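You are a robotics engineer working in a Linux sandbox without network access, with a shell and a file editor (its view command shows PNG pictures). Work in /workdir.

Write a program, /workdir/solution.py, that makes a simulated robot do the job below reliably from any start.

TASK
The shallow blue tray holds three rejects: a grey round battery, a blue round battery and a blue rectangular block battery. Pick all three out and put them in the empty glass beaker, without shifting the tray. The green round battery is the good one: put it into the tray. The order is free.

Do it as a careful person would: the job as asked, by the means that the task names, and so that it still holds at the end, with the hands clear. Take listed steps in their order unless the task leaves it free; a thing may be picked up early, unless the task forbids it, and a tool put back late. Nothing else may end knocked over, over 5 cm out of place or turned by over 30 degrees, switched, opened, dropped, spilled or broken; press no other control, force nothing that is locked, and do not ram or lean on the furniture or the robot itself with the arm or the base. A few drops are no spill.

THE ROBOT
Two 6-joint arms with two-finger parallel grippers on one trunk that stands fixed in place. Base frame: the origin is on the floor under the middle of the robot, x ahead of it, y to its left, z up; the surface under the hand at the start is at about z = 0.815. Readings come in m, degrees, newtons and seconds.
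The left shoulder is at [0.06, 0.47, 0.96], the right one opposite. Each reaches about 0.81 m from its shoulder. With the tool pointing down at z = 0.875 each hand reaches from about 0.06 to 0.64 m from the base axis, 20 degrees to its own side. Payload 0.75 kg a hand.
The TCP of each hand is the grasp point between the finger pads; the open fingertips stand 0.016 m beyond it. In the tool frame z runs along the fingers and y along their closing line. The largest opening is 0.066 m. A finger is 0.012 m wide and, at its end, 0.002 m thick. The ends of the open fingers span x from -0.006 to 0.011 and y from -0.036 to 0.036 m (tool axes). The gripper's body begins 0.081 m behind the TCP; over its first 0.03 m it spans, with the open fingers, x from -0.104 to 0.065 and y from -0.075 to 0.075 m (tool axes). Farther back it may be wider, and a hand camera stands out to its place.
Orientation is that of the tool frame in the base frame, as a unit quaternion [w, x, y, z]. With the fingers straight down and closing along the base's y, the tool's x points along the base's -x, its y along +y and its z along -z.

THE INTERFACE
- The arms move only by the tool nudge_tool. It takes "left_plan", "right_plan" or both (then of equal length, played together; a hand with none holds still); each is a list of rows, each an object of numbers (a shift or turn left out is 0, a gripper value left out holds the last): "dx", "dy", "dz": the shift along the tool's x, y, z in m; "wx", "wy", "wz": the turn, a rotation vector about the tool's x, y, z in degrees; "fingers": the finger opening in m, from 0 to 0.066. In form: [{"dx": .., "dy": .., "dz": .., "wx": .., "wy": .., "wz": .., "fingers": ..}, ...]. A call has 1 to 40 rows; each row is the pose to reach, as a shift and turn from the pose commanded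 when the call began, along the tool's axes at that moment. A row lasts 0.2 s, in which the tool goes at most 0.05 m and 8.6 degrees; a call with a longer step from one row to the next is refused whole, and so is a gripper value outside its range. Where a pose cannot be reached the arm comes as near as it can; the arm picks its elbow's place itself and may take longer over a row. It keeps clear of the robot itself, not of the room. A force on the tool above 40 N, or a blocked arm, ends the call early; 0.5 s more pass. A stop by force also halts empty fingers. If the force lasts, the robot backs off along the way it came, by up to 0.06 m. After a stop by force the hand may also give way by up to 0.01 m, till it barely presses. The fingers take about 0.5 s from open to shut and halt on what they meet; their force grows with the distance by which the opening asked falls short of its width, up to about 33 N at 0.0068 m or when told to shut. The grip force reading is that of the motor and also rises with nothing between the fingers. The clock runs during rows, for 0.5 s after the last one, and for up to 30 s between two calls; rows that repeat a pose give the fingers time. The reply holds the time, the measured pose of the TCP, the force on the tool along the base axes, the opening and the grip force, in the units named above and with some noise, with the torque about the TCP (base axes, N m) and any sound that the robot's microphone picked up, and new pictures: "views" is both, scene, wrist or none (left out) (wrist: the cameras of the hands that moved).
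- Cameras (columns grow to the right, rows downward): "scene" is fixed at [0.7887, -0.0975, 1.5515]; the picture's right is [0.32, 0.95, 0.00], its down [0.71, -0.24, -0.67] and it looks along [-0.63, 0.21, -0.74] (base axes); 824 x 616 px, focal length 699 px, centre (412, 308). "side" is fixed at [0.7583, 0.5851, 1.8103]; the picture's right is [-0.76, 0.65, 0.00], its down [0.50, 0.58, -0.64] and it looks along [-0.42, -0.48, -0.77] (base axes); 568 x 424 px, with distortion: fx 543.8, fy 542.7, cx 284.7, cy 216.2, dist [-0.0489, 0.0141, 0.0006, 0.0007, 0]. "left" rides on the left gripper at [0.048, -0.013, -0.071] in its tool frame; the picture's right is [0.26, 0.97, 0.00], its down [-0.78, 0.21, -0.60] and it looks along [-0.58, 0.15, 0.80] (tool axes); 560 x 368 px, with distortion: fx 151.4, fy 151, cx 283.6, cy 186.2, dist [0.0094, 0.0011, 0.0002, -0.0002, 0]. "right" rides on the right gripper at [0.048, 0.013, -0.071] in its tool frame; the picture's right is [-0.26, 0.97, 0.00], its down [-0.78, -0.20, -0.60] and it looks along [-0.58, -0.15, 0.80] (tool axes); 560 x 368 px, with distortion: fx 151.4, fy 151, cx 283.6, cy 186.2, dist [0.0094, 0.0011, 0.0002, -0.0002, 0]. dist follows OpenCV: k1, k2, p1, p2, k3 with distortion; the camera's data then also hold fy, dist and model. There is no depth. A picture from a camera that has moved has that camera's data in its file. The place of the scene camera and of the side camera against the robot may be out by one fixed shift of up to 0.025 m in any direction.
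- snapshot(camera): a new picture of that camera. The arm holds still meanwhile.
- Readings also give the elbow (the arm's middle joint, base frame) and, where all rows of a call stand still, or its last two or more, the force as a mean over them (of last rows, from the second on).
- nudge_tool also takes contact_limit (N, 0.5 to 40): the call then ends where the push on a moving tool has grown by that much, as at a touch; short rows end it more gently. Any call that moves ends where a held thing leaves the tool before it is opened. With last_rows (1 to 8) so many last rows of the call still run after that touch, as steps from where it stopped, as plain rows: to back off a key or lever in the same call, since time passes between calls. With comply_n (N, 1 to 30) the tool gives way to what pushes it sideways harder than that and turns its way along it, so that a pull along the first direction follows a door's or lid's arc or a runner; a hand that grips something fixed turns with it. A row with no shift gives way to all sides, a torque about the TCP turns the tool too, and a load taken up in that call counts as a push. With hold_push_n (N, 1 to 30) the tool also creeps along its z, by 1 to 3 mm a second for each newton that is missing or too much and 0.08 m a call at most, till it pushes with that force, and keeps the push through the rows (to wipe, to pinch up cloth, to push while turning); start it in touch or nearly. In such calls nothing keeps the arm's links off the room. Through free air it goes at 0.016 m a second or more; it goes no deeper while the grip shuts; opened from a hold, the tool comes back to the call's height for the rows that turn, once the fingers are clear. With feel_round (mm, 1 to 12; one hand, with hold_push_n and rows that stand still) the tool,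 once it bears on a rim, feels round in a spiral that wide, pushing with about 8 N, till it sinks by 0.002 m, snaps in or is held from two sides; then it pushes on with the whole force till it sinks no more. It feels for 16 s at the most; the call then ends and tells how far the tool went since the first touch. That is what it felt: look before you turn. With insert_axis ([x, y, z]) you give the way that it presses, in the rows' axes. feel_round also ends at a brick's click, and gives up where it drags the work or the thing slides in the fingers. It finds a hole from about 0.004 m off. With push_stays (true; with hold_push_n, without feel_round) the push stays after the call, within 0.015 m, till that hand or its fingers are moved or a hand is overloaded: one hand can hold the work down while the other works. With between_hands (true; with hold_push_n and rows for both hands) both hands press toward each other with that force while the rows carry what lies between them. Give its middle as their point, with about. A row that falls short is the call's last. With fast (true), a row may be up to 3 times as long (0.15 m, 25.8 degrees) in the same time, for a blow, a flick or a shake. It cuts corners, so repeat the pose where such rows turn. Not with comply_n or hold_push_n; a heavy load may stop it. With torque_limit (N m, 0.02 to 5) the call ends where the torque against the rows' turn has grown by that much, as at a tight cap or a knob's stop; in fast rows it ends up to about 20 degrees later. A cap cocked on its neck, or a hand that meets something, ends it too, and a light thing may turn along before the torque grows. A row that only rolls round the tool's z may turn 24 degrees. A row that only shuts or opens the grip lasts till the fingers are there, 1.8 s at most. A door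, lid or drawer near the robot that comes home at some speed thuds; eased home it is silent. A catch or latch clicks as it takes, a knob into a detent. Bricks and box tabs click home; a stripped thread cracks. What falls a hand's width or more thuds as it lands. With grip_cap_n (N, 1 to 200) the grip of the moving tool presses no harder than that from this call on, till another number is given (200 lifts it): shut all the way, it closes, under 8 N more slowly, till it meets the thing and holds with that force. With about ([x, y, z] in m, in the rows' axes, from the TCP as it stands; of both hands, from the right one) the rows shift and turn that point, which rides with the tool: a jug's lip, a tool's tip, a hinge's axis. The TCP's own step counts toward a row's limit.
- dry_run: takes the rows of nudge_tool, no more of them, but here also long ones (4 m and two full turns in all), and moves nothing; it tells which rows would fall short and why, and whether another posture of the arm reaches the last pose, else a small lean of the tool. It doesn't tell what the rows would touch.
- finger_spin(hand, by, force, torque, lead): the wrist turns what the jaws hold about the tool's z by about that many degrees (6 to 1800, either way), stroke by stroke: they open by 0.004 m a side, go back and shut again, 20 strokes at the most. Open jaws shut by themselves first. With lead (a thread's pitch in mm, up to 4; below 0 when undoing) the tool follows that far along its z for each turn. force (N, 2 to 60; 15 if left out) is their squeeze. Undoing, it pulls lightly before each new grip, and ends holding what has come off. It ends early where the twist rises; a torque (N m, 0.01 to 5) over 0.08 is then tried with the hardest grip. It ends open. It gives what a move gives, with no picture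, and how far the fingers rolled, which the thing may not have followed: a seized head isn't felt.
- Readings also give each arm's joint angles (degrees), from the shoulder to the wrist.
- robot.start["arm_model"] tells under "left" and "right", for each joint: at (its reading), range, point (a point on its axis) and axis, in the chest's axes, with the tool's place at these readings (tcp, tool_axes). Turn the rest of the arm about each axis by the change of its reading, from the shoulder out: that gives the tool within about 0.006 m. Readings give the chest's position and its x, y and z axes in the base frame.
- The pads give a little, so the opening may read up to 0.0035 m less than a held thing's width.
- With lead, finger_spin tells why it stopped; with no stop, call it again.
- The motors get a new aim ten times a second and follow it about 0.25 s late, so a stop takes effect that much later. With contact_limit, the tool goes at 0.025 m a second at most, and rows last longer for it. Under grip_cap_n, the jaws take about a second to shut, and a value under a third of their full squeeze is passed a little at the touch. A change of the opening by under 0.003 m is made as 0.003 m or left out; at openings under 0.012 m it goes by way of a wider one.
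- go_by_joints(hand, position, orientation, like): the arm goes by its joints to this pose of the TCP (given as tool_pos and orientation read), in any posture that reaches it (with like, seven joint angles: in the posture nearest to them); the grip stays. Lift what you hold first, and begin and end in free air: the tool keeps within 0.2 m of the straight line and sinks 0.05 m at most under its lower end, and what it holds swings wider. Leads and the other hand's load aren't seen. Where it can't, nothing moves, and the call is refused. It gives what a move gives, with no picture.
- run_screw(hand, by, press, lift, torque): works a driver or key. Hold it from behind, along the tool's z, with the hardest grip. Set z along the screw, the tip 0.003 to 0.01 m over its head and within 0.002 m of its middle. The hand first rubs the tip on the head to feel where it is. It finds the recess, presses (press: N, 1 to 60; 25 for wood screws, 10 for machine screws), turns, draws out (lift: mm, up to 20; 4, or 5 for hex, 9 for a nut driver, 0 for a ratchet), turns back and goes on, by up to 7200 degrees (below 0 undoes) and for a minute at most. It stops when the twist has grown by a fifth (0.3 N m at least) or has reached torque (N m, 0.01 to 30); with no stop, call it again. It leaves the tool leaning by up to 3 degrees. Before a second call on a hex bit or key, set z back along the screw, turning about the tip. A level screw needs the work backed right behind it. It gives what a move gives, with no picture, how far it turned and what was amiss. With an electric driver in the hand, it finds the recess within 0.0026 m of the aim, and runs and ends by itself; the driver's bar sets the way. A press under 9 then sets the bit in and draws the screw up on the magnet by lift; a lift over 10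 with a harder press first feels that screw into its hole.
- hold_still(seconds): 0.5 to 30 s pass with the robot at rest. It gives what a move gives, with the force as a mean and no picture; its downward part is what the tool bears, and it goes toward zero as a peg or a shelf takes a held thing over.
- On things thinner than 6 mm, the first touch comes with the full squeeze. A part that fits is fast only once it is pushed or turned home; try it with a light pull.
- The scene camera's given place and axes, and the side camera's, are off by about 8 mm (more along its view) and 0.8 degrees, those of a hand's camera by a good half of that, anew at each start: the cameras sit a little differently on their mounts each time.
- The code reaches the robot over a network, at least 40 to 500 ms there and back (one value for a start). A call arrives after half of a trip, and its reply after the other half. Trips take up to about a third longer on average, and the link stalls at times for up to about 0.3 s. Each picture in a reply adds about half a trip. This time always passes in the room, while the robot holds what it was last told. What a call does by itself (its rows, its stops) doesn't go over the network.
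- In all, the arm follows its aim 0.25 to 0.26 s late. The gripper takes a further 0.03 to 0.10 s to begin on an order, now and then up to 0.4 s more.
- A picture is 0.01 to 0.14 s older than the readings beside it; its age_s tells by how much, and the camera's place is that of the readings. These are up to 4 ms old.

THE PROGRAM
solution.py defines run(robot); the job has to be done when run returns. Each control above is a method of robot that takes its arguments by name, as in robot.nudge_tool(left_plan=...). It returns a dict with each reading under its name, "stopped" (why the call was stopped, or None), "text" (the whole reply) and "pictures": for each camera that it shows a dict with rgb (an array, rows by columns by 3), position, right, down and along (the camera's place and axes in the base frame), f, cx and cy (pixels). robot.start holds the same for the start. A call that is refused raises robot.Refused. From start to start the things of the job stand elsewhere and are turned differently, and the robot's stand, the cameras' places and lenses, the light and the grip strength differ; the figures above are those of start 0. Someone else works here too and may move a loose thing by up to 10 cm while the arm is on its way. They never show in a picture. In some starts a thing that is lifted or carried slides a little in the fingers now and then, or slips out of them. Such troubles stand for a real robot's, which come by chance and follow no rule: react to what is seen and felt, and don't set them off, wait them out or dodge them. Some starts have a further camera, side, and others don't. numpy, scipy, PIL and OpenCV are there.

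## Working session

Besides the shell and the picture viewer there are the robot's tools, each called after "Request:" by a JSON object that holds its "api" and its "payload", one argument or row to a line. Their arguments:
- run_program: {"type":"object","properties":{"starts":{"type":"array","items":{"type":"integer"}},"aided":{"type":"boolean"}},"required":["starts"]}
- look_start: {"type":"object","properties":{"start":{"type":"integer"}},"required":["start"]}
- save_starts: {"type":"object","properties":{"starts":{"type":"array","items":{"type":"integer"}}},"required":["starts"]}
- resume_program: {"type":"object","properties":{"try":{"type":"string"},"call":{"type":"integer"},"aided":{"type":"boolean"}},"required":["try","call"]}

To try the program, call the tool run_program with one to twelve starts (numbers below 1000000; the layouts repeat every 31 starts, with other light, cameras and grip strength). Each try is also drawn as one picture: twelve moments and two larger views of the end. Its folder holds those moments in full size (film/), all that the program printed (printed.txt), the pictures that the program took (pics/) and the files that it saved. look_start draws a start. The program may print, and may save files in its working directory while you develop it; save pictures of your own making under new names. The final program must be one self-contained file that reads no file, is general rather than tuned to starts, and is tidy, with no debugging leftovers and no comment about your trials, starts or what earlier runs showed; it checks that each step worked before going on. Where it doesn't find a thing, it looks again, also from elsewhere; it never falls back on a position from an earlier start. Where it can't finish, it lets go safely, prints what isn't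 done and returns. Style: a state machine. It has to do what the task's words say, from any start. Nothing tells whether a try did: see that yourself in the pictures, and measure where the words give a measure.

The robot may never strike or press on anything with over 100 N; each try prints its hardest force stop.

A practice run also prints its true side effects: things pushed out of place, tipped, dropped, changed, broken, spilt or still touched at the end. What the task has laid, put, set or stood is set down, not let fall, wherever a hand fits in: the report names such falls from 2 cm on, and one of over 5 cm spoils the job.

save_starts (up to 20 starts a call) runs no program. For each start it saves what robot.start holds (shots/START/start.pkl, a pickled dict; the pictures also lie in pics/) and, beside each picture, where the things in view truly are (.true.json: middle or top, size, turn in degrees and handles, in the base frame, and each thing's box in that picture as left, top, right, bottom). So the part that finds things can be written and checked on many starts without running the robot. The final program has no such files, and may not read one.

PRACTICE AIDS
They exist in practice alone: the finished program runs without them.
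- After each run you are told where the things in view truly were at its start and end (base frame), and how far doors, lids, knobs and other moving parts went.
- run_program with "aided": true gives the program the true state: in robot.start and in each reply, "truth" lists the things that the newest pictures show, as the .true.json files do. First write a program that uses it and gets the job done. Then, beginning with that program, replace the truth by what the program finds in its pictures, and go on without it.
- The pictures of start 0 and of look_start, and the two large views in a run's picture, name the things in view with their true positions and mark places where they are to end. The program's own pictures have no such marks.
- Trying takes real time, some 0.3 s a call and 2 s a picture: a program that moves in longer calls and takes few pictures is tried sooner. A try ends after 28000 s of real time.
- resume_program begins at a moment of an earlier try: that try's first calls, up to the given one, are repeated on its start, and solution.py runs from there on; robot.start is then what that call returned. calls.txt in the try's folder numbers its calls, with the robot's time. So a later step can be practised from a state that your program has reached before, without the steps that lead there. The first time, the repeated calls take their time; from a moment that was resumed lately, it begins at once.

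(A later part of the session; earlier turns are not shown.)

```bash
cd /workdir; cat > dev/summ2.py <<'E'
import pickle, json, glob, sys, numpy as np, cv2
ims=[]
for i in sorted(int(p.split('/')[1]) for p in glob.glob('shots/*')):
    s=pickle.load(open(f'shots/{i}/start.pkl','rb'))
    th={}
    for c in s['pictures']:
        for t in json.load(open(f'shots/{i}/pics/000_{c}.true.json'))['things']:
            if 'centre' in t and 'size' in t: th[(t['name'],tuple(t['centre']))]=t
    g=lambda n:[t for k,t in sorted(th.items()) if k[0]==n]
    tr=g('battery tray')[0]; bk=g('lab beaker'); gr=[t for t in g('rechargeable battery') if t['centre'][2]<0.824]
    print(i, len(s['pictures']), 'tray',tr['centre'],tr['yaw'],'bk',bk and bk[0]['centre'][:2],'gr',gr and (gr[0]['centre'],gr[0]['yaw']),'blk',[ (t['centre'],t['yaw']) for t in g('block battery')], 'L',s['left_tool_pos'][:2],'R',s['right_tool_pos'][:2])
    im=s['pictures']['scene']['rgb'][:,:,::-1].copy()
    cv2.putText(im,str(i),(10,40),0,1.4,(0,255,255),3)
    ims.append(cv2.resize(im,(480,360),interpolation=cv2.INTER_AREA))
for k in range(0,len(ims),12):
    b=ims[k:k+12]
    while len(b)<12: b.append(b[0]*0)
    cv2.imwrite(f'out/sheet{k//12}.jpg',np.vstack([np.hstack(b[j:j+4]) for j in (0,4,8)]))
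E
python3 dev/summ2.py
```

```text
0 4 tray [0.49, 0.1, 0.824] -90.0 bk [0.385, 0.142] gr ([0.297, -0.14, 0.822], -19.0) blk [([0.499, 0.137, 0.843], 0.0)] L [0.2946, 0.1973] R [0.2775, -0.0843]
1 4 tray [0.44, -0.05, 0.824] -90.0 bk [0.26, -0.09] gr ([0.322, -0.188, 0.822], -10.0) blk [([0.449, -0.013, 0.843], 0.0)] L [0.2791, 0.0812] R [0.2933, -0.1983]
2 4 tray [0.59, 0.0, 0.824] -90.0 bk [0.46, 0.101] gr ([0.514, -0.226, 0.822], -114.0) blk [([0.599, 0.037, 0.843], 0.0)] L [0.3376, 0.708] R [0.2634, -0.1214]
3 4 tray [0.44, -0.05, 0.824] -90.0 bk [0.251, -0.088] gr ([0.353, -0.248, 0.822], -118.0) blk [([0.449, -0.013, 0.843], 0.0)] L [0.2811, 0.073] R [0.2962, -0.1943]
4 4 tray [0.49, -0.05, 0.824] -90.0 bk [0.327, -0.148] gr ([0.457, -0.263, 0.822], 114.0) blk [([0.499, -0.013, 0.843], 0.0)] L [0.3751, 0.6544] R [0.3556, -0.3118]
5 4 tray [0.49, 0.1, 0.824] -90.0 bk [0.377, 0.224] gr ([0.473, -0.07, 0.822], -39.0) blk [([0.499, 0.137, 0.843], 0.0)] L [0.3102, 0.1718] R [0.2872, -0.0399]
6 4 tray [0.49, 0.05, 0.824] -90.0 bk [0.373, 0.141] gr ([0.278, -0.037, 0.822], -99.0) blk [([0.499, 0.087, 0.843], 0.0)] L [0.3014, 0.1872] R [0.2748, -0.0932]
7 4 tray [0.49, 0.05, 0.824] -90.0 bk [0.303, 0.124] gr ([0.352, -0.208, 0.822], -58.0) blk [([0.499, 0.087, 0.843], 0.0)] L [0.3056, 0.1803] R [0.2671, -0.1136]
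8 4 tray [0.49, 0.1, 0.824] -90.0 bk [0.368, 0.21] gr ([0.344, 0.003, 0.822], 87.0) blk [([0.499, 0.137, 0.843], 0.0)] L [0.287, 0.2078] R [0.2799, -0.0761]
9 4 tray [0.54, 0.0, 0.824] -90.0 bk [0.347, -0.021] gr ([0.395, -0.277, 0.822], 94.0) blk [([0.549, 0.037, 0.843], 0.0)] L [0.2777, 0.0847] R [0.3026, -0.1841]
10 4 tray [0.49, -0.05, 0.824] -90.0 bk [0.365, -0.009] gr ([0.332, -0.089, 0.822], 60.0) blk [([0.499, -0.013, 0.843], 0.0)] L [0.2842, 0.0574] R [0.2591, -0.1294]
11 4 tray [0.54, 0.1, 0.824] -90.0 bk [0.369, 0.073] gr ([0.388, -0.046, 0.822], -95.0) blk [([0.549, 0.137, 0.843], 0.0)] L [0.3166, 0.1595] R [0.2772, -0.0863]
12 4 tray [0.49, 0.0, 0.824] -90.0 bk [0.284, 0.048] gr ([0.433, -0.109, 0.822], 18.0) blk [([0.499, 0.037, 0.843], 0.0)] L [0.2668, 0.1143] R [0.3111, -0.1691]
13 4 tray [0.49, 0.0, 0.824] -90.0 bk [0.38, -0.028] gr ([0.34, -0.185, 0.822], -163.0) blk [([0.499, 0.037, 0.843], 0.0)] L [0.2736, 0.0967] R [0.309, -0.1734]
14 4 tray [0.49, -0.05, 0.824] -90.0 bk [0.293, 0.032] gr ([0.482, -0.239, 0.822], 156.0) blk [([0.499, -0.013, 0.843], 0.0)] L [0.2836, 0.0639] R [0.3031, -0.1834]
15 4 tray [0.44, -0.05, 0.824] -90.0 bk [0.257, -0.046] gr ([0.281, -0.303, 0.822], -22.0) blk [([0.449, -0.013, 0.843], 0.0)] L [0.2834, 0.0635] R [0.3115, -0.2794]
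16 4 tray [0.49, 0.1, 0.824] -90.0 bk [0.287, 0.137] gr ([0.339, -0.1, 0.822], -75.0) blk [([0.499, 0.137, 0.843], 0.0)] L [0.307, 0.1766] R [0.2835, -0.0631]
17 4 tray [0.49, 0.0, 0.824] -90.0 bk [0.354, 0.023] gr ([0.347, -0.248, 0.822], -56.0) blk [([0.499, 0.037, 0.843], 0.0)] L [0.2716, 0.1014] R [0.3105, -0.1701]
18 4 tray [0.49, 0.05, 0.824] -90.0 bk [0.354, 0.002] gr ([0.323, -0.161, 0.822], -164.0) blk [([0.499, 0.087, 0.843], 0.0)] L [0.2662, 0.1158] R [0.2734, -0.0979]
19 4 tray [0.49, 0.05, 0.824] -90.0 bk [0.295, -0.055] gr ([0.393, -0.04, 0.822], -162.0) blk [([0.499, 0.087, 0.843], 0.0)] L [0.3143, 0.1637] R [0.2598, -0.1292]
20 4 tray [0.49, 0.05, 0.824] -90.0 bk [0.348, 0.103] gr ([0.28, -0.08, 0.822], 100.0) blk [([0.499, 0.087, 0.843], 0.0)] L [0.3073, 0.1773] R [0.2786, -0.0793]
21 4 tray [0.49, -0.05, 0.824] -90.0 bk [0.284, -0.079] gr ([0.42, -0.08, 0.822], 101.0) blk [([0.499, -0.013, 0.843], 0.0)] L [0.2784, 0.0815] R [0.3444, -0.2379]
22 4 tray [0.49, 0.0, 0.824] -90.0 bk [0.319, 0.066] gr ([0.319, -0.09, 0.822], 113.0) blk [([0.499, 0.037, 0.843], 0.0)] L [0.2651, 0.1192] R [0.2704, -0.1054]
23 4 tray [0.49, 0.05, 0.824] -90.0 bk [0.32, 0.042] gr ([0.384, -0.136, 0.822], 174.0) blk [([0.499, 0.087, 0.843], 0.0)] L [0.3175, 0.7282] R [0.2702, -0.1038]
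24 4 tray [0.54, 0.0, 0.824] -90.0 bk [0.338, 0.063] gr ([0.41, -0.272, 0.822], -73.0) blk [([0.549, 0.037, 0.843], 0.0)] L [0.3448, 0.6982] R [0.3149, -0.1623]
25 4 tray [0.54, 0.1, 0.824] -90.0 bk [0.342, 0.03] gr ([0.542, -0.037, 0.822], -77.0) blk [([0.549, 0.137, 0.843], 0.0)] L [0.3137, 0.165] R [0.2745, -0.0939]
26 4 tray [0.54, -0.05, 0.824] -90.0 bk [0.427, -0.101] gr ([0.375, -0.322, 0.822], 138.0) blk [([0.549, -0.013, 0.843], 0.0)] L [0.2808, 0.0749] R [0.3334, -0.2527]
27 4 tray [0.54, 0.05, 0.824] -90.0 bk [0.344, 0.074] gr ([0.51, -0.055, 0.822], 34.0) blk [([0.549, 0.087, 0.843], 0.0)] L [0.3137, 0.1649] R [0.2652, -0.1185]
28 4 tray [0.54, 0.0, 0.824] -90.0 bk [0.379, 0.029] gr ([0.416, -0.055, 0.822], -169.0) blk [([0.549, 0.037, 0.843], 0.0)] L [0.2718, 0.1012] R [0.3116, -0.1691]
29 4 tray [0.49, 0.05, 0.824] -90.0 bk [0.282, 0.152] gr ([0.421, -0.053, 0.822], 33.0) blk [([0.499, 0.087, 0.843], 0.0)] L [0.3157, 0.1601] R [0.2836, -0.0629]
30 4 tray [0.54, 0.1, 0.824] -90.0 bk [0.34, 0.173] gr ([0.423, -0.203, 0.822], -80.0) blk [([0.549, 0.137, 0.843], 0.0)] L [0.3004, 0.1876] R [0.2711, -0.1031]
31 4 tray [0.49, 0.1, 0.824] -90.0 bk [0.385, 0.142] gr ([0.297, -0.14, 0.822], -19.0) blk [([0.499, 0.137, 0.843], 0.0)] L [0.2966, 0.1937] R [0.284, -0.058]
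32 4 tray [0.44, -0.05, 0.824] -90.0 bk [0.26, -0.09] gr ([0.322, -0.188, 0.822], -10.0) blk [([0.449, -0.013, 0.843], 0.0)] L [0.2835, 0.063] R [0.3271, -0.2608]
33 4 tray [0.59, 0.0, 0.824] -90.0 bk [0.46, 0.101] gr ([0.514, -0.226, 0.822], -114.0) blk [([0.599, 0.037, 0.843], 0.0)] L [0.2661, 0.1166] R [0.3119, -0.168]
34 4 tray [0.44, -0.05, 0.824] -90.0 bk [0.251, -0.088] gr ([0.353, -0.248, 0.822], -118.0) blk [([0.449, -0.013, 0.843], 0.0)] L [0.2794, 0.0792] R [0.3268, -0.2613]
35 4 tray [0.49, -0.05, 0.824] -90.0 bk [0.327, -0.148] gr ([0.457, -0.263, 0.822], 114.0) blk [([0.499, -0.013, 0.843], 0.0)] L [0.2842, 0.0593] R [0.2777, -0.2203]
36 4 tray [0.49, 0.1, 0.824] -90.0 bk [0.377, 0.224] gr ([0.473, -0.07, 0.822], -39.0) blk [([0.499, 0.137, 0.843], 0.0)] L [0.2872, 0.2082] R [0.2776, -0.0825]
37 4 tray [0.49, 0.05, 0.824] -90.0 bk [0.373, 0.141] gr ([0.278, -0.037, 0.822], -99.0) blk [([0.499, 0.087, 0.843], 0.0)] L [0.3453, 0.2367] R [0.2848, -0.0554]
38 4 tray [0.49, 0.05, 0.824] -90.0 bk [0.303, 0.124] gr ([0.352, -0.208, 0.822], -58.0) blk [([0.499, 0.087, 0.843], 0.0)] L [0.2675, 0.1129] R [0.2778, -0.0827]
39 4 tray [0.49, 0.1, 0.824] -90.0 bk [0.368, 0.211] gr ([0.344, 0.003, 0.822], 88.0) blk [([0.499, 0.137, 0.843], 0.0)] L [0.301, 0.1873] R [0.2859, -0.0505]
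```

View /workdir/out/sheet0.jpg

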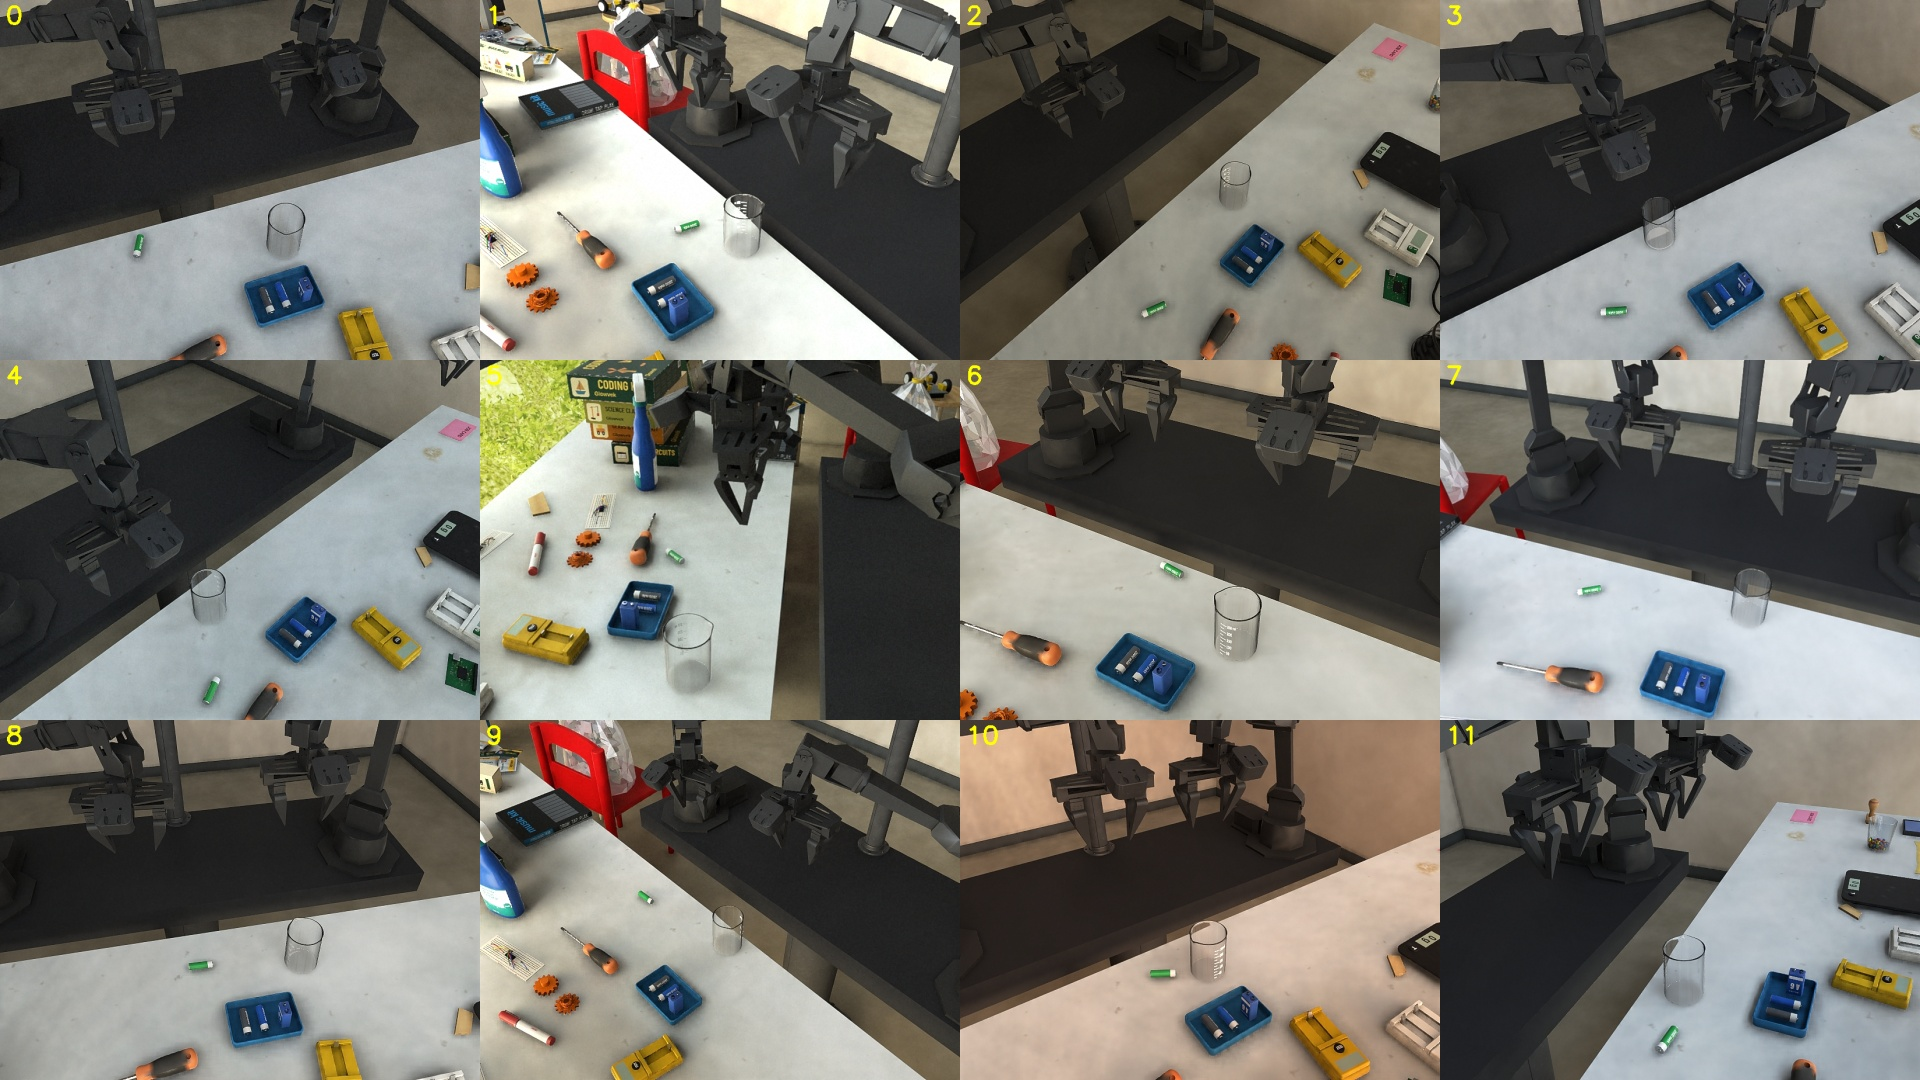

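View /workdir/out/sheet1.jpg

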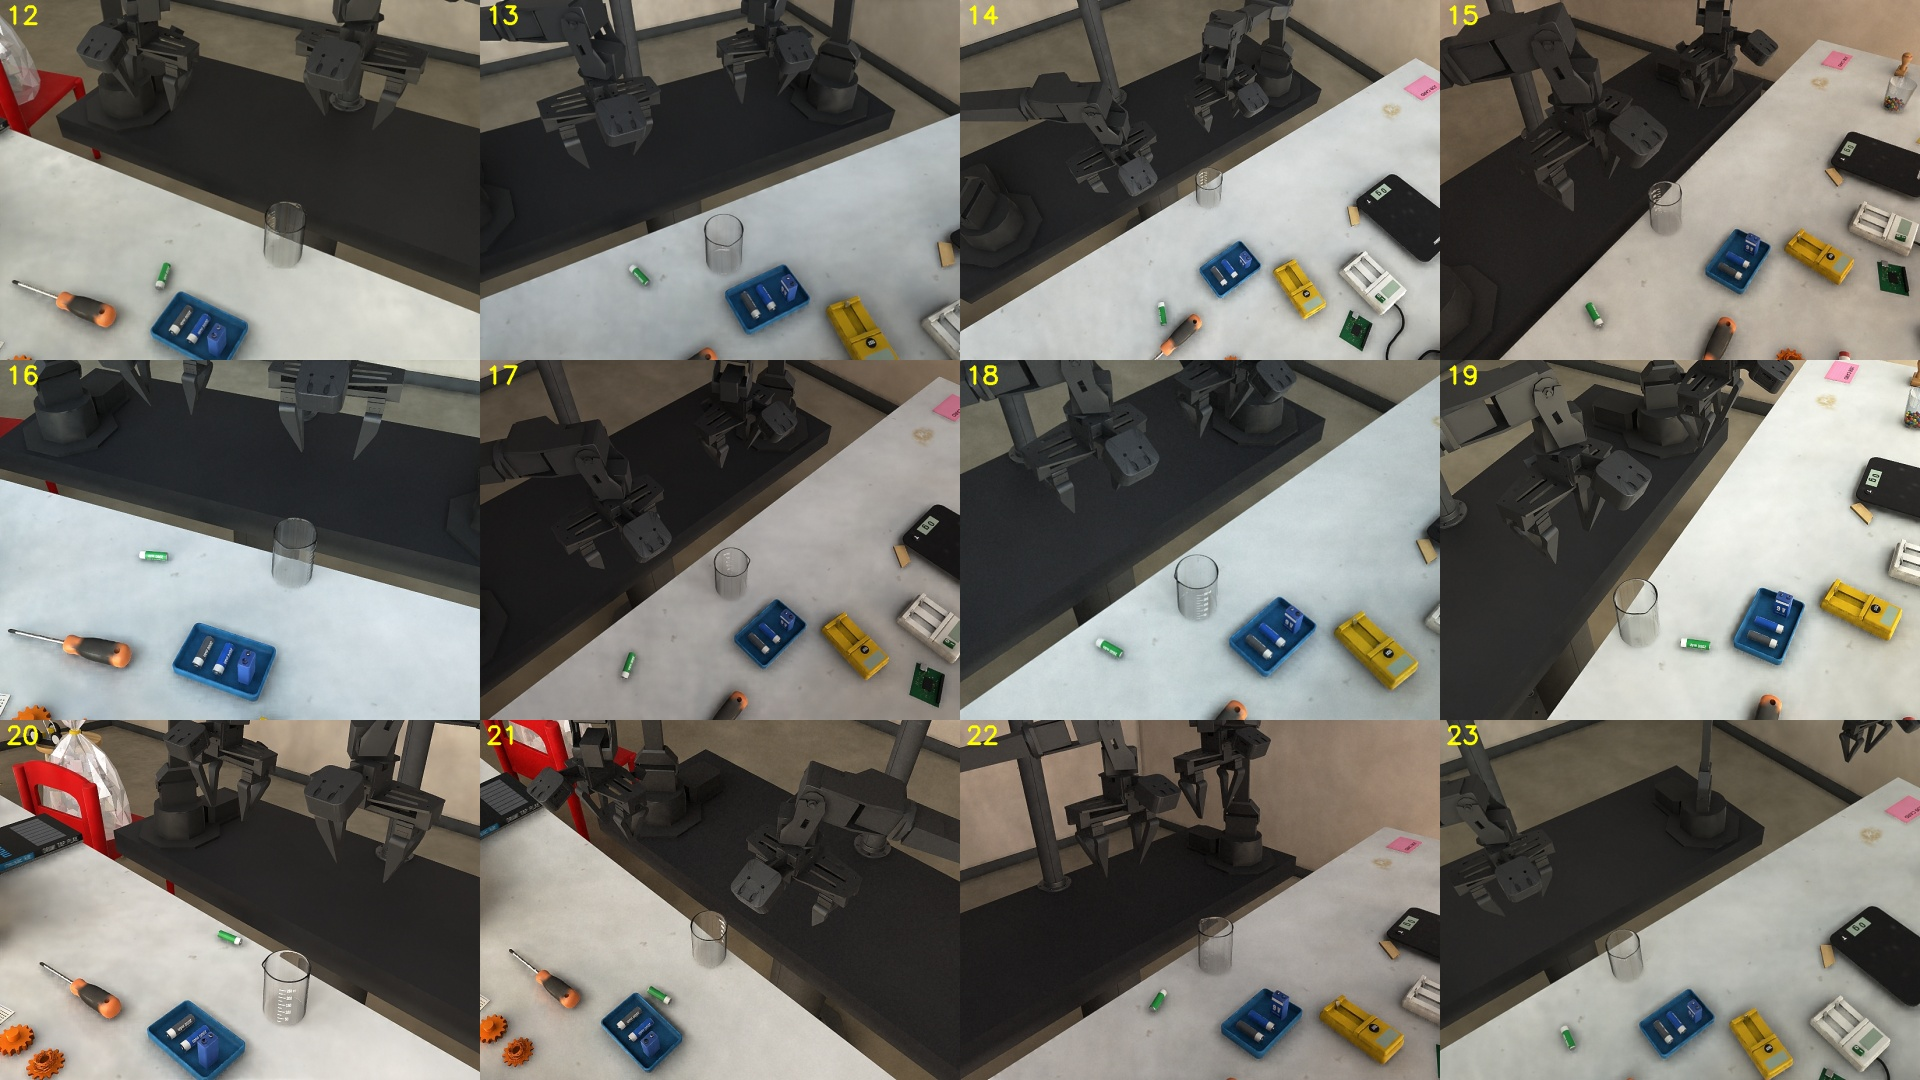

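View /workdir/out/sheet2.jpg

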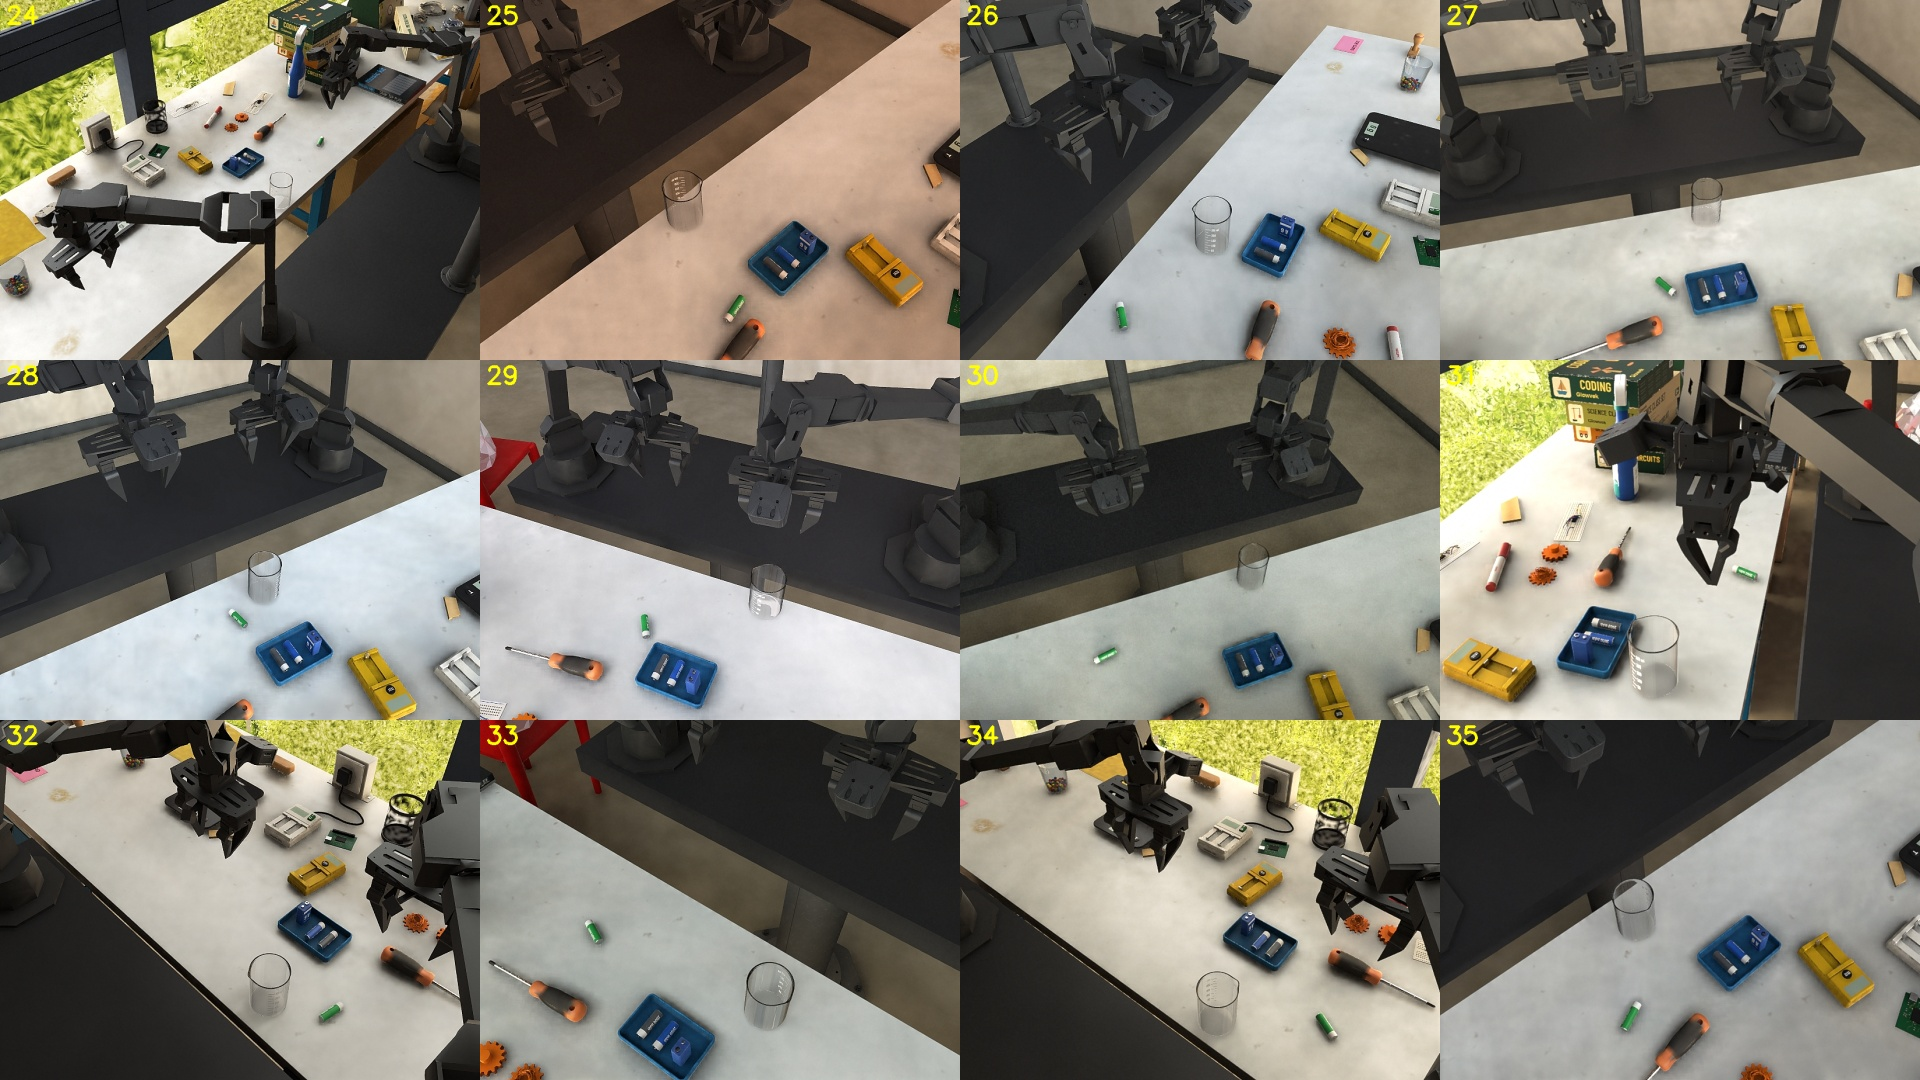

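```bash
cd /workdir; python3 -c "
import cv2, numpy as np
def crop(i,c,x0,y0,x1,y1,s,g=1.0):
    im=cv2.imread(f'shots/{i}/pics/000_{c}.png')[y0:y1,x0:x1]
    im=(255*(im/255.)**g).astype('uint8')
    return cv2.resize(im,None,fx=s,fy=s,interpolation=cv2.INTER_CUBIC)
a=crop(31,'scene',300,100,600,400,2.2,0.55); b=crop(7,'scene',520,50,820,350,2.2,0.55); c=crop(6,'scene',230,340,530,640-24,2.2)
c=np.vstack([c,np.zeros((a.shape[0]-c.shape[0],c.shape[1],3),'uint8')])
cv2.imwrite('out/a.jpg',np.hstack([a,b,c]))
cv2.imwrite('out/b.jpg',np.hstack([crop(6,'left',0,0,560,368,1.7,0.7),crop(6,'right',0,0,560,368,1.7,0.7)]))
"
```

```text
(no output)
```

View /workdir/out/a.jpg

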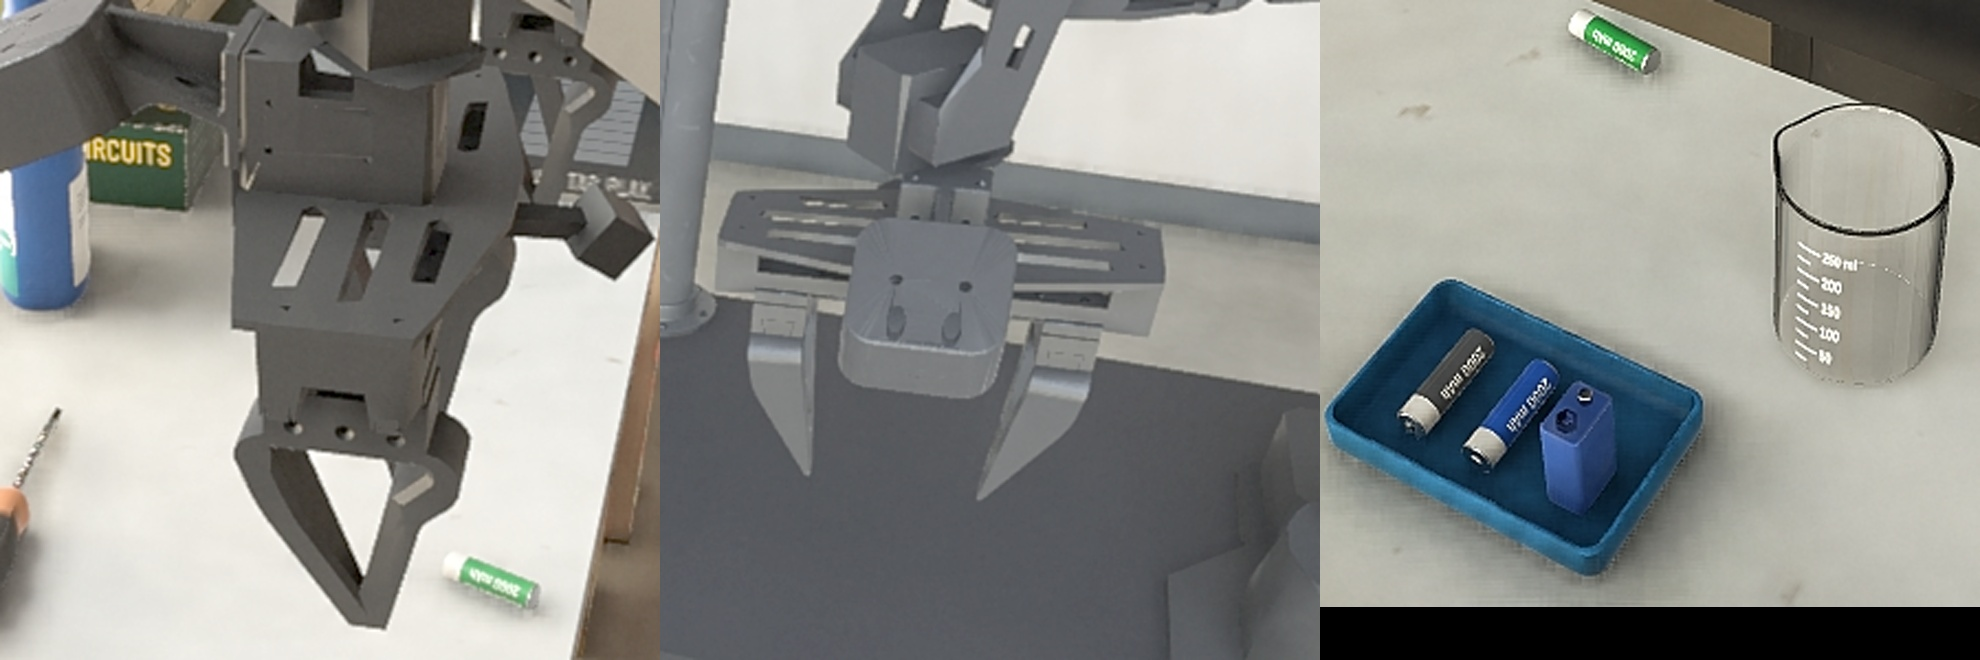

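View /workdir/out/b.jpg

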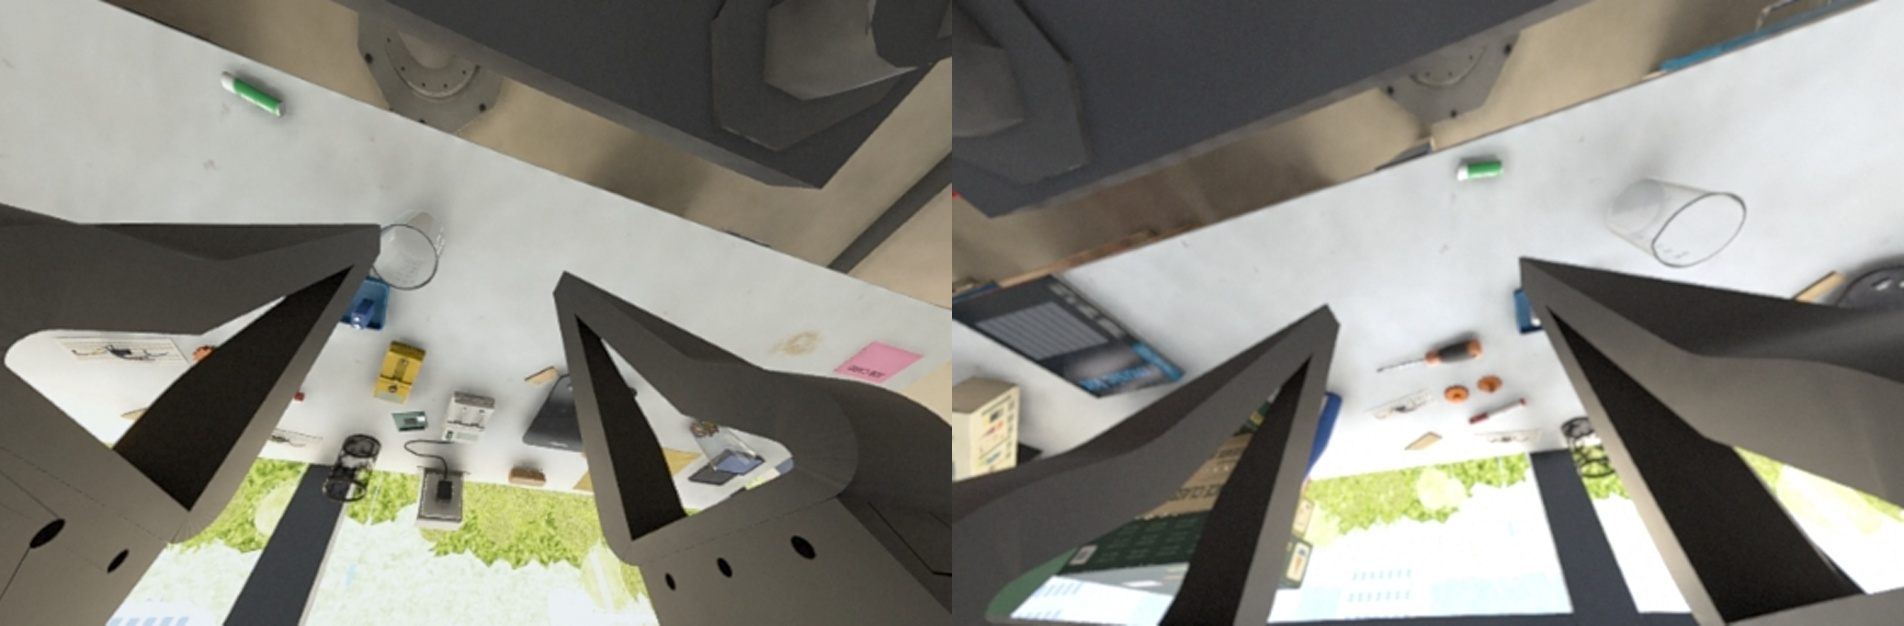

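```bash
cd /workdir; cat > dev/common.py <<'E'
import pickle, json, glob, sys, numpy as np, cv2
from scipy.spatial.transform import Rotation as Rot
def load(i): return pickle.load(open(f'/workdir/shots/{i}/start.pkl','rb'))
def truth(i,c): return json.load(open(f'/workdir/shots/{i}/pics/000_{c}.true.json'))['things']
def q2R(q): return Rot.from_quat([q[1],q[2],q[3],q[0]]).as_matrix()
def camR(p): 
    R=np.array([p['right'],p['down'],p['along']],float).T
    u,_,vt=np.linalg.svd(R); return u@vt
def K(p): return np.array([[p['f'],0,p['cx']],[0,p.get('fy',p['f']),p['cy']],[0,0,1.]])
def proj(p,X,R=None,t=None):
    R=camR(p) if R is None else R; t=np.array(p['position']) if t is None else t
    Xc=(np.asarray(X,float).reshape(-1,3)-t)@R
    return cv2.projectPoints(Xc,np.zeros(3),np.zeros(3),K(p),np.array(p.get('dist',np.zeros(5)),float))[0].reshape(-1,2)
E
cat > dev/fing.py <<'E'
from common import *
for i in range(0,40,3):
    s=load(i)
    for h in ('left','right'):
        p=s['pictures'][h]; Rt=q2R(s[h+'_orientation']); 
        print(i,h,np.round(Rt.T@(p['position']-s[h+'_tool_pos']),4),np.round(Rt.T@p['along'],3),np.round(Rt.T@p['right'],3),p['f'],p['fy'],p['cx'],p['cy'],p['dist'],p['rgb'].shape)
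s=load(6); out=[]
for h in ('left','right'):
  p=s['pictures'][h]; Rt=q2R(s[h+'_orientation']); t=np.array(s[h+'_tool_pos'])
  for y in (-0.033,0.033):
    xs=np.arange(-0.045,0.045,0.0002); zs=np.arange(-0.085,0.03,0.0002)
    X,Z=np.meshgrid(xs,zs); P=np.stack([X,X*0+y,Z],-1).reshape(-1,3)@Rt.T+t
    uv=proj(p,P).reshape(*X.shape,2).astype('float32')
    im=cv2.remap(p['rgb'][:,:,::-1],uv[...,0],uv[...,1],cv2.INTER_CUBIC)
    im=(255*(im/255.)**0.6).astype('uint8')
    for x in np.arange(-0.04,0.041,0.01):
        c=int((x+0.045)/0.0002); cv2.line(im,(c,0),(c,999),(0,0,255) if abs(x)<1e-6 else (255,100,0),1)
    for z in np.arange(-0.08,0.021,0.01):
        c=int((z+0.085)/0.0002); cv2.line(im,(0,c),(999,c),(0,0,255) if abs(z)<1e-6 else (255,100,0),1)
    out.append(im)
cv2.imwrite('../out/a.jpg',np.hstack(out))
E
cd dev; python3 fing.py
```

```text
0 left [ 0.0475 -0.0135 -0.0716] [-0.577  0.154  0.802] [ 0.257  0.966 -0.001] 151.4 151.0 283.6 186.2 [ 0.0094  0.0011  0.0002 -0.0002  0.    ] (368, 560, 3)
0 right [ 0.0485  0.0142 -0.0706] [-0.577 -0.154  0.802] [-0.255  0.967  0.001] 151.4 151.0 283.6 186.2 [ 0.0094  0.0011  0.0002 -0.0002  0.    ] (368, 560, 3)
3 left [ 0.0481 -0.0118 -0.0716] [-0.578  0.154  0.801] [ 0.257  0.967 -0.001] 151.4 151.0 283.6 186.2 [ 0.0094  0.0011  0.0002 -0.0002  0.    ] (368, 560, 3)
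3 right [ 0.049   0.0116 -0.0706] [-0.578 -0.152  0.802] [-0.257  0.967 -0.002] 151.4 151.0 283.6 186.2 [ 0.0094  0.0011  0.0002 -0.0002  0.    ] (368, 560, 3)
6 left [ 0.0484 -0.0136 -0.0712] [-0.579  0.154  0.801] [ 0.256  0.967 -0.001] 151.4 151.0 283.6 186.2 [ 0.0094  0.0011  0.0002 -0.0002  0.    ] (368, 560, 3)
6 right [ 0.0472  0.0137 -0.071 ] [-0.576 -0.152  0.803] [-0.255  0.967  0.   ] 151.4 151.0 283.6 186.2 [ 0.0094  0.0011  0.0002 -0.0002  0.    ] (368, 560, 3)
9 left [ 0.0473 -0.0127 -0.0714] [-0.577  0.155  0.802] [ 0.258  0.966 -0.   ] 151.4 151.0 283.6 186.2 [ 0.0094  0.0011  0.0002 -0.0002  0.    ] (368, 560, 3)
9 right [ 0.0491  0.0129 -0.0703] [-0.576 -0.152  0.803] [-0.256  0.967  0.   ] 151.4 151.0 283.6 186.2 [ 0.0094  0.0011  0.0002 -0.0002  0.    ] (368, 560, 3)
12 left [ 0.0483 -0.0124 -0.0713] [-0.577  0.153  0.803] [ 0.256  0.967 -0.   ] 151.4 151.0 283.6 186.2 [ 0.0094  0.0011  0.0002 -0.0002  0.    ] (368, 560, 3)
12 right [ 0.0484  0.0119 -0.0704] [-0.578 -0.154  0.801] [-0.256  0.967  0.002] 151.4 151.0 283.6 186.2 [ 0.0094  0.0011  0.0002 -0.0002  0.    ] (368, 560, 3)
15 left [ 0.0479 -0.0131 -0.0712] [-0.578  0.153  0.802] [0.258 0.966 0.002] 151.4 151.0 283.6 186.2 [ 0.0094  0.0011  0.0002 -0.0002  0.    ] (368, 560, 3)
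15 right [ 0.0482  0.0136 -0.0706] [-0.577 -0.153  0.802] [-0.254  0.967  0.001] 151.4 151.0 283.6 186.2 [ 0.0094  0.0011  0.0002 -0.0002  0.    ] (368, 560, 3)
18 left [ 0.0481 -0.0125 -0.0713] [-0.576  0.155  0.803] [ 0.257  0.966 -0.002] 151.4 151.0 283.6 186.2 [ 0.0094  0.0011  0.0002 -0.0002  0.    ] (368, 560, 3)
18 right [ 0.0486  0.0119 -0.0706] [-0.578 -0.152  0.802] [-0.256  0.967 -0.001] 151.4 151.0 283.6 186.2 [ 0.0094  0.0011  0.0002 -0.0002  0.    ] (368, 560, 3)
21 left [ 0.0476 -0.0135 -0.0714] [-0.578  0.154  0.802] [ 0.257  0.966 -0.001] 151.4 151.0 283.6 186.2 [ 0.0094  0.0011  0.0002 -0.0002  0.    ] (368, 560, 3)
21 right [ 0.048   0.0139 -0.0704] [-0.579 -0.153  0.801] [-0.255  0.967  0.   ] 151.4 151.0 283.6 186.2 [ 0.0094  0.0011  0.0002 -0.0002  0.    ] (368, 560, 3)
24 left [ 0.0476 -0.0126 -0.0712] [-0.579  0.154  0.801] [0.257 0.966 0.   ] 151.4 151.0 283.6 186.2 [ 0.0094  0.0011  0.0002 -0.0002  0.    ] (368, 560, 3)
24 right [ 0.0488  0.0134 -0.0709] [-0.578 -0.153  0.802] [-0.257  0.966 -0.001] 151.4 151.0 283.6 186.2 [ 0.0094  0.0011  0.0002 -0.0002  0.    ] (368, 560, 3)
27 left [ 0.0485 -0.0132 -0.0712] [-0.576  0.154  0.803] [ 0.257  0.966 -0.001] 151.4 151.0 283.6 186.2 [ 0.0094  0.0011  0.0002 -0.0002  0.    ] (368, 560, 3)
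27 right [ 0.0471  0.013  -0.0704] [-0.577 -0.153  0.803] [-0.255  0.967  0.001] 151.4 151.0 283.6 186.2 [ 0.0094  0.0011  0.0002 -0.0002  0.    ] (368, 560, 3)
30 left [ 0.0478 -0.0131 -0.0712] [-0.578  0.153  0.801] [0.256 0.967 0.   ] 151.4 151.0 283.6 186.2 [ 0.0094  0.0011  0.0002 -0.0002  0.    ] (368, 560, 3)
30 right [ 0.0484  0.0135 -0.0707] [-0.577 -0.152  0.803] [-0.257  0.967 -0.001] 151.4 151.0 283.6 186.2 [ 0.0094  0.0011  0.0002 -0.0002  0.    ] (368, 560, 3)
33 left [ 0.0484 -0.0119 -0.0715] [-0.578  0.153  0.802] [ 0.256  0.967 -0.   ] 151.4 151.0 283.6 186.2 [ 0.0094  0.0011  0.0002 -0.0002  0.    ] (368, 560, 3)
33 right [ 0.0491  0.0117 -0.0703] [-0.576 -0.153  0.803] [-0.257  0.966 -0.   ] 151.4 151.0 283.6 186.2 [ 0.0094  0.0011  0.0002 -0.0002  0.    ] (368, 560, 3)
36 left [ 0.0488 -0.0132 -0.0709] [-0.576  0.153  0.803] [0.257 0.966 0.001] 151.4 151.0 283.6 186.2 [ 0.0094  0.0011  0.0002 -0.0002  0.    ] (368, 560, 3)
36 right [ 0.0467  0.0126 -0.0705] [-0.577 -0.154  0.802] [-0.255  0.967  0.002] 151.4 151.0 283.6 186.2 [ 0.0094  0.0011  0.0002 -0.0002  0.    ] (368, 560, 3)
39 left [ 0.0485 -0.0126 -0.0713] [-0.577  0.154  0.802] [ 0.258  0.966 -0.   ] 151.4 151.0 283.6 186.2 [ 0.0094  0.0011  0.0002 -0.0002  0.    ] (368, 560, 3)
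39 right [ 0.0478  0.0116 -0.0706] [-0.577 -0.153  0.803] [-0.255  0.967  0.001] 151.4 151.0 283.6 186.2 [ 0.0094  0.0011  0.0002 -0.0002  0.    ] (368, 560, 3)
```

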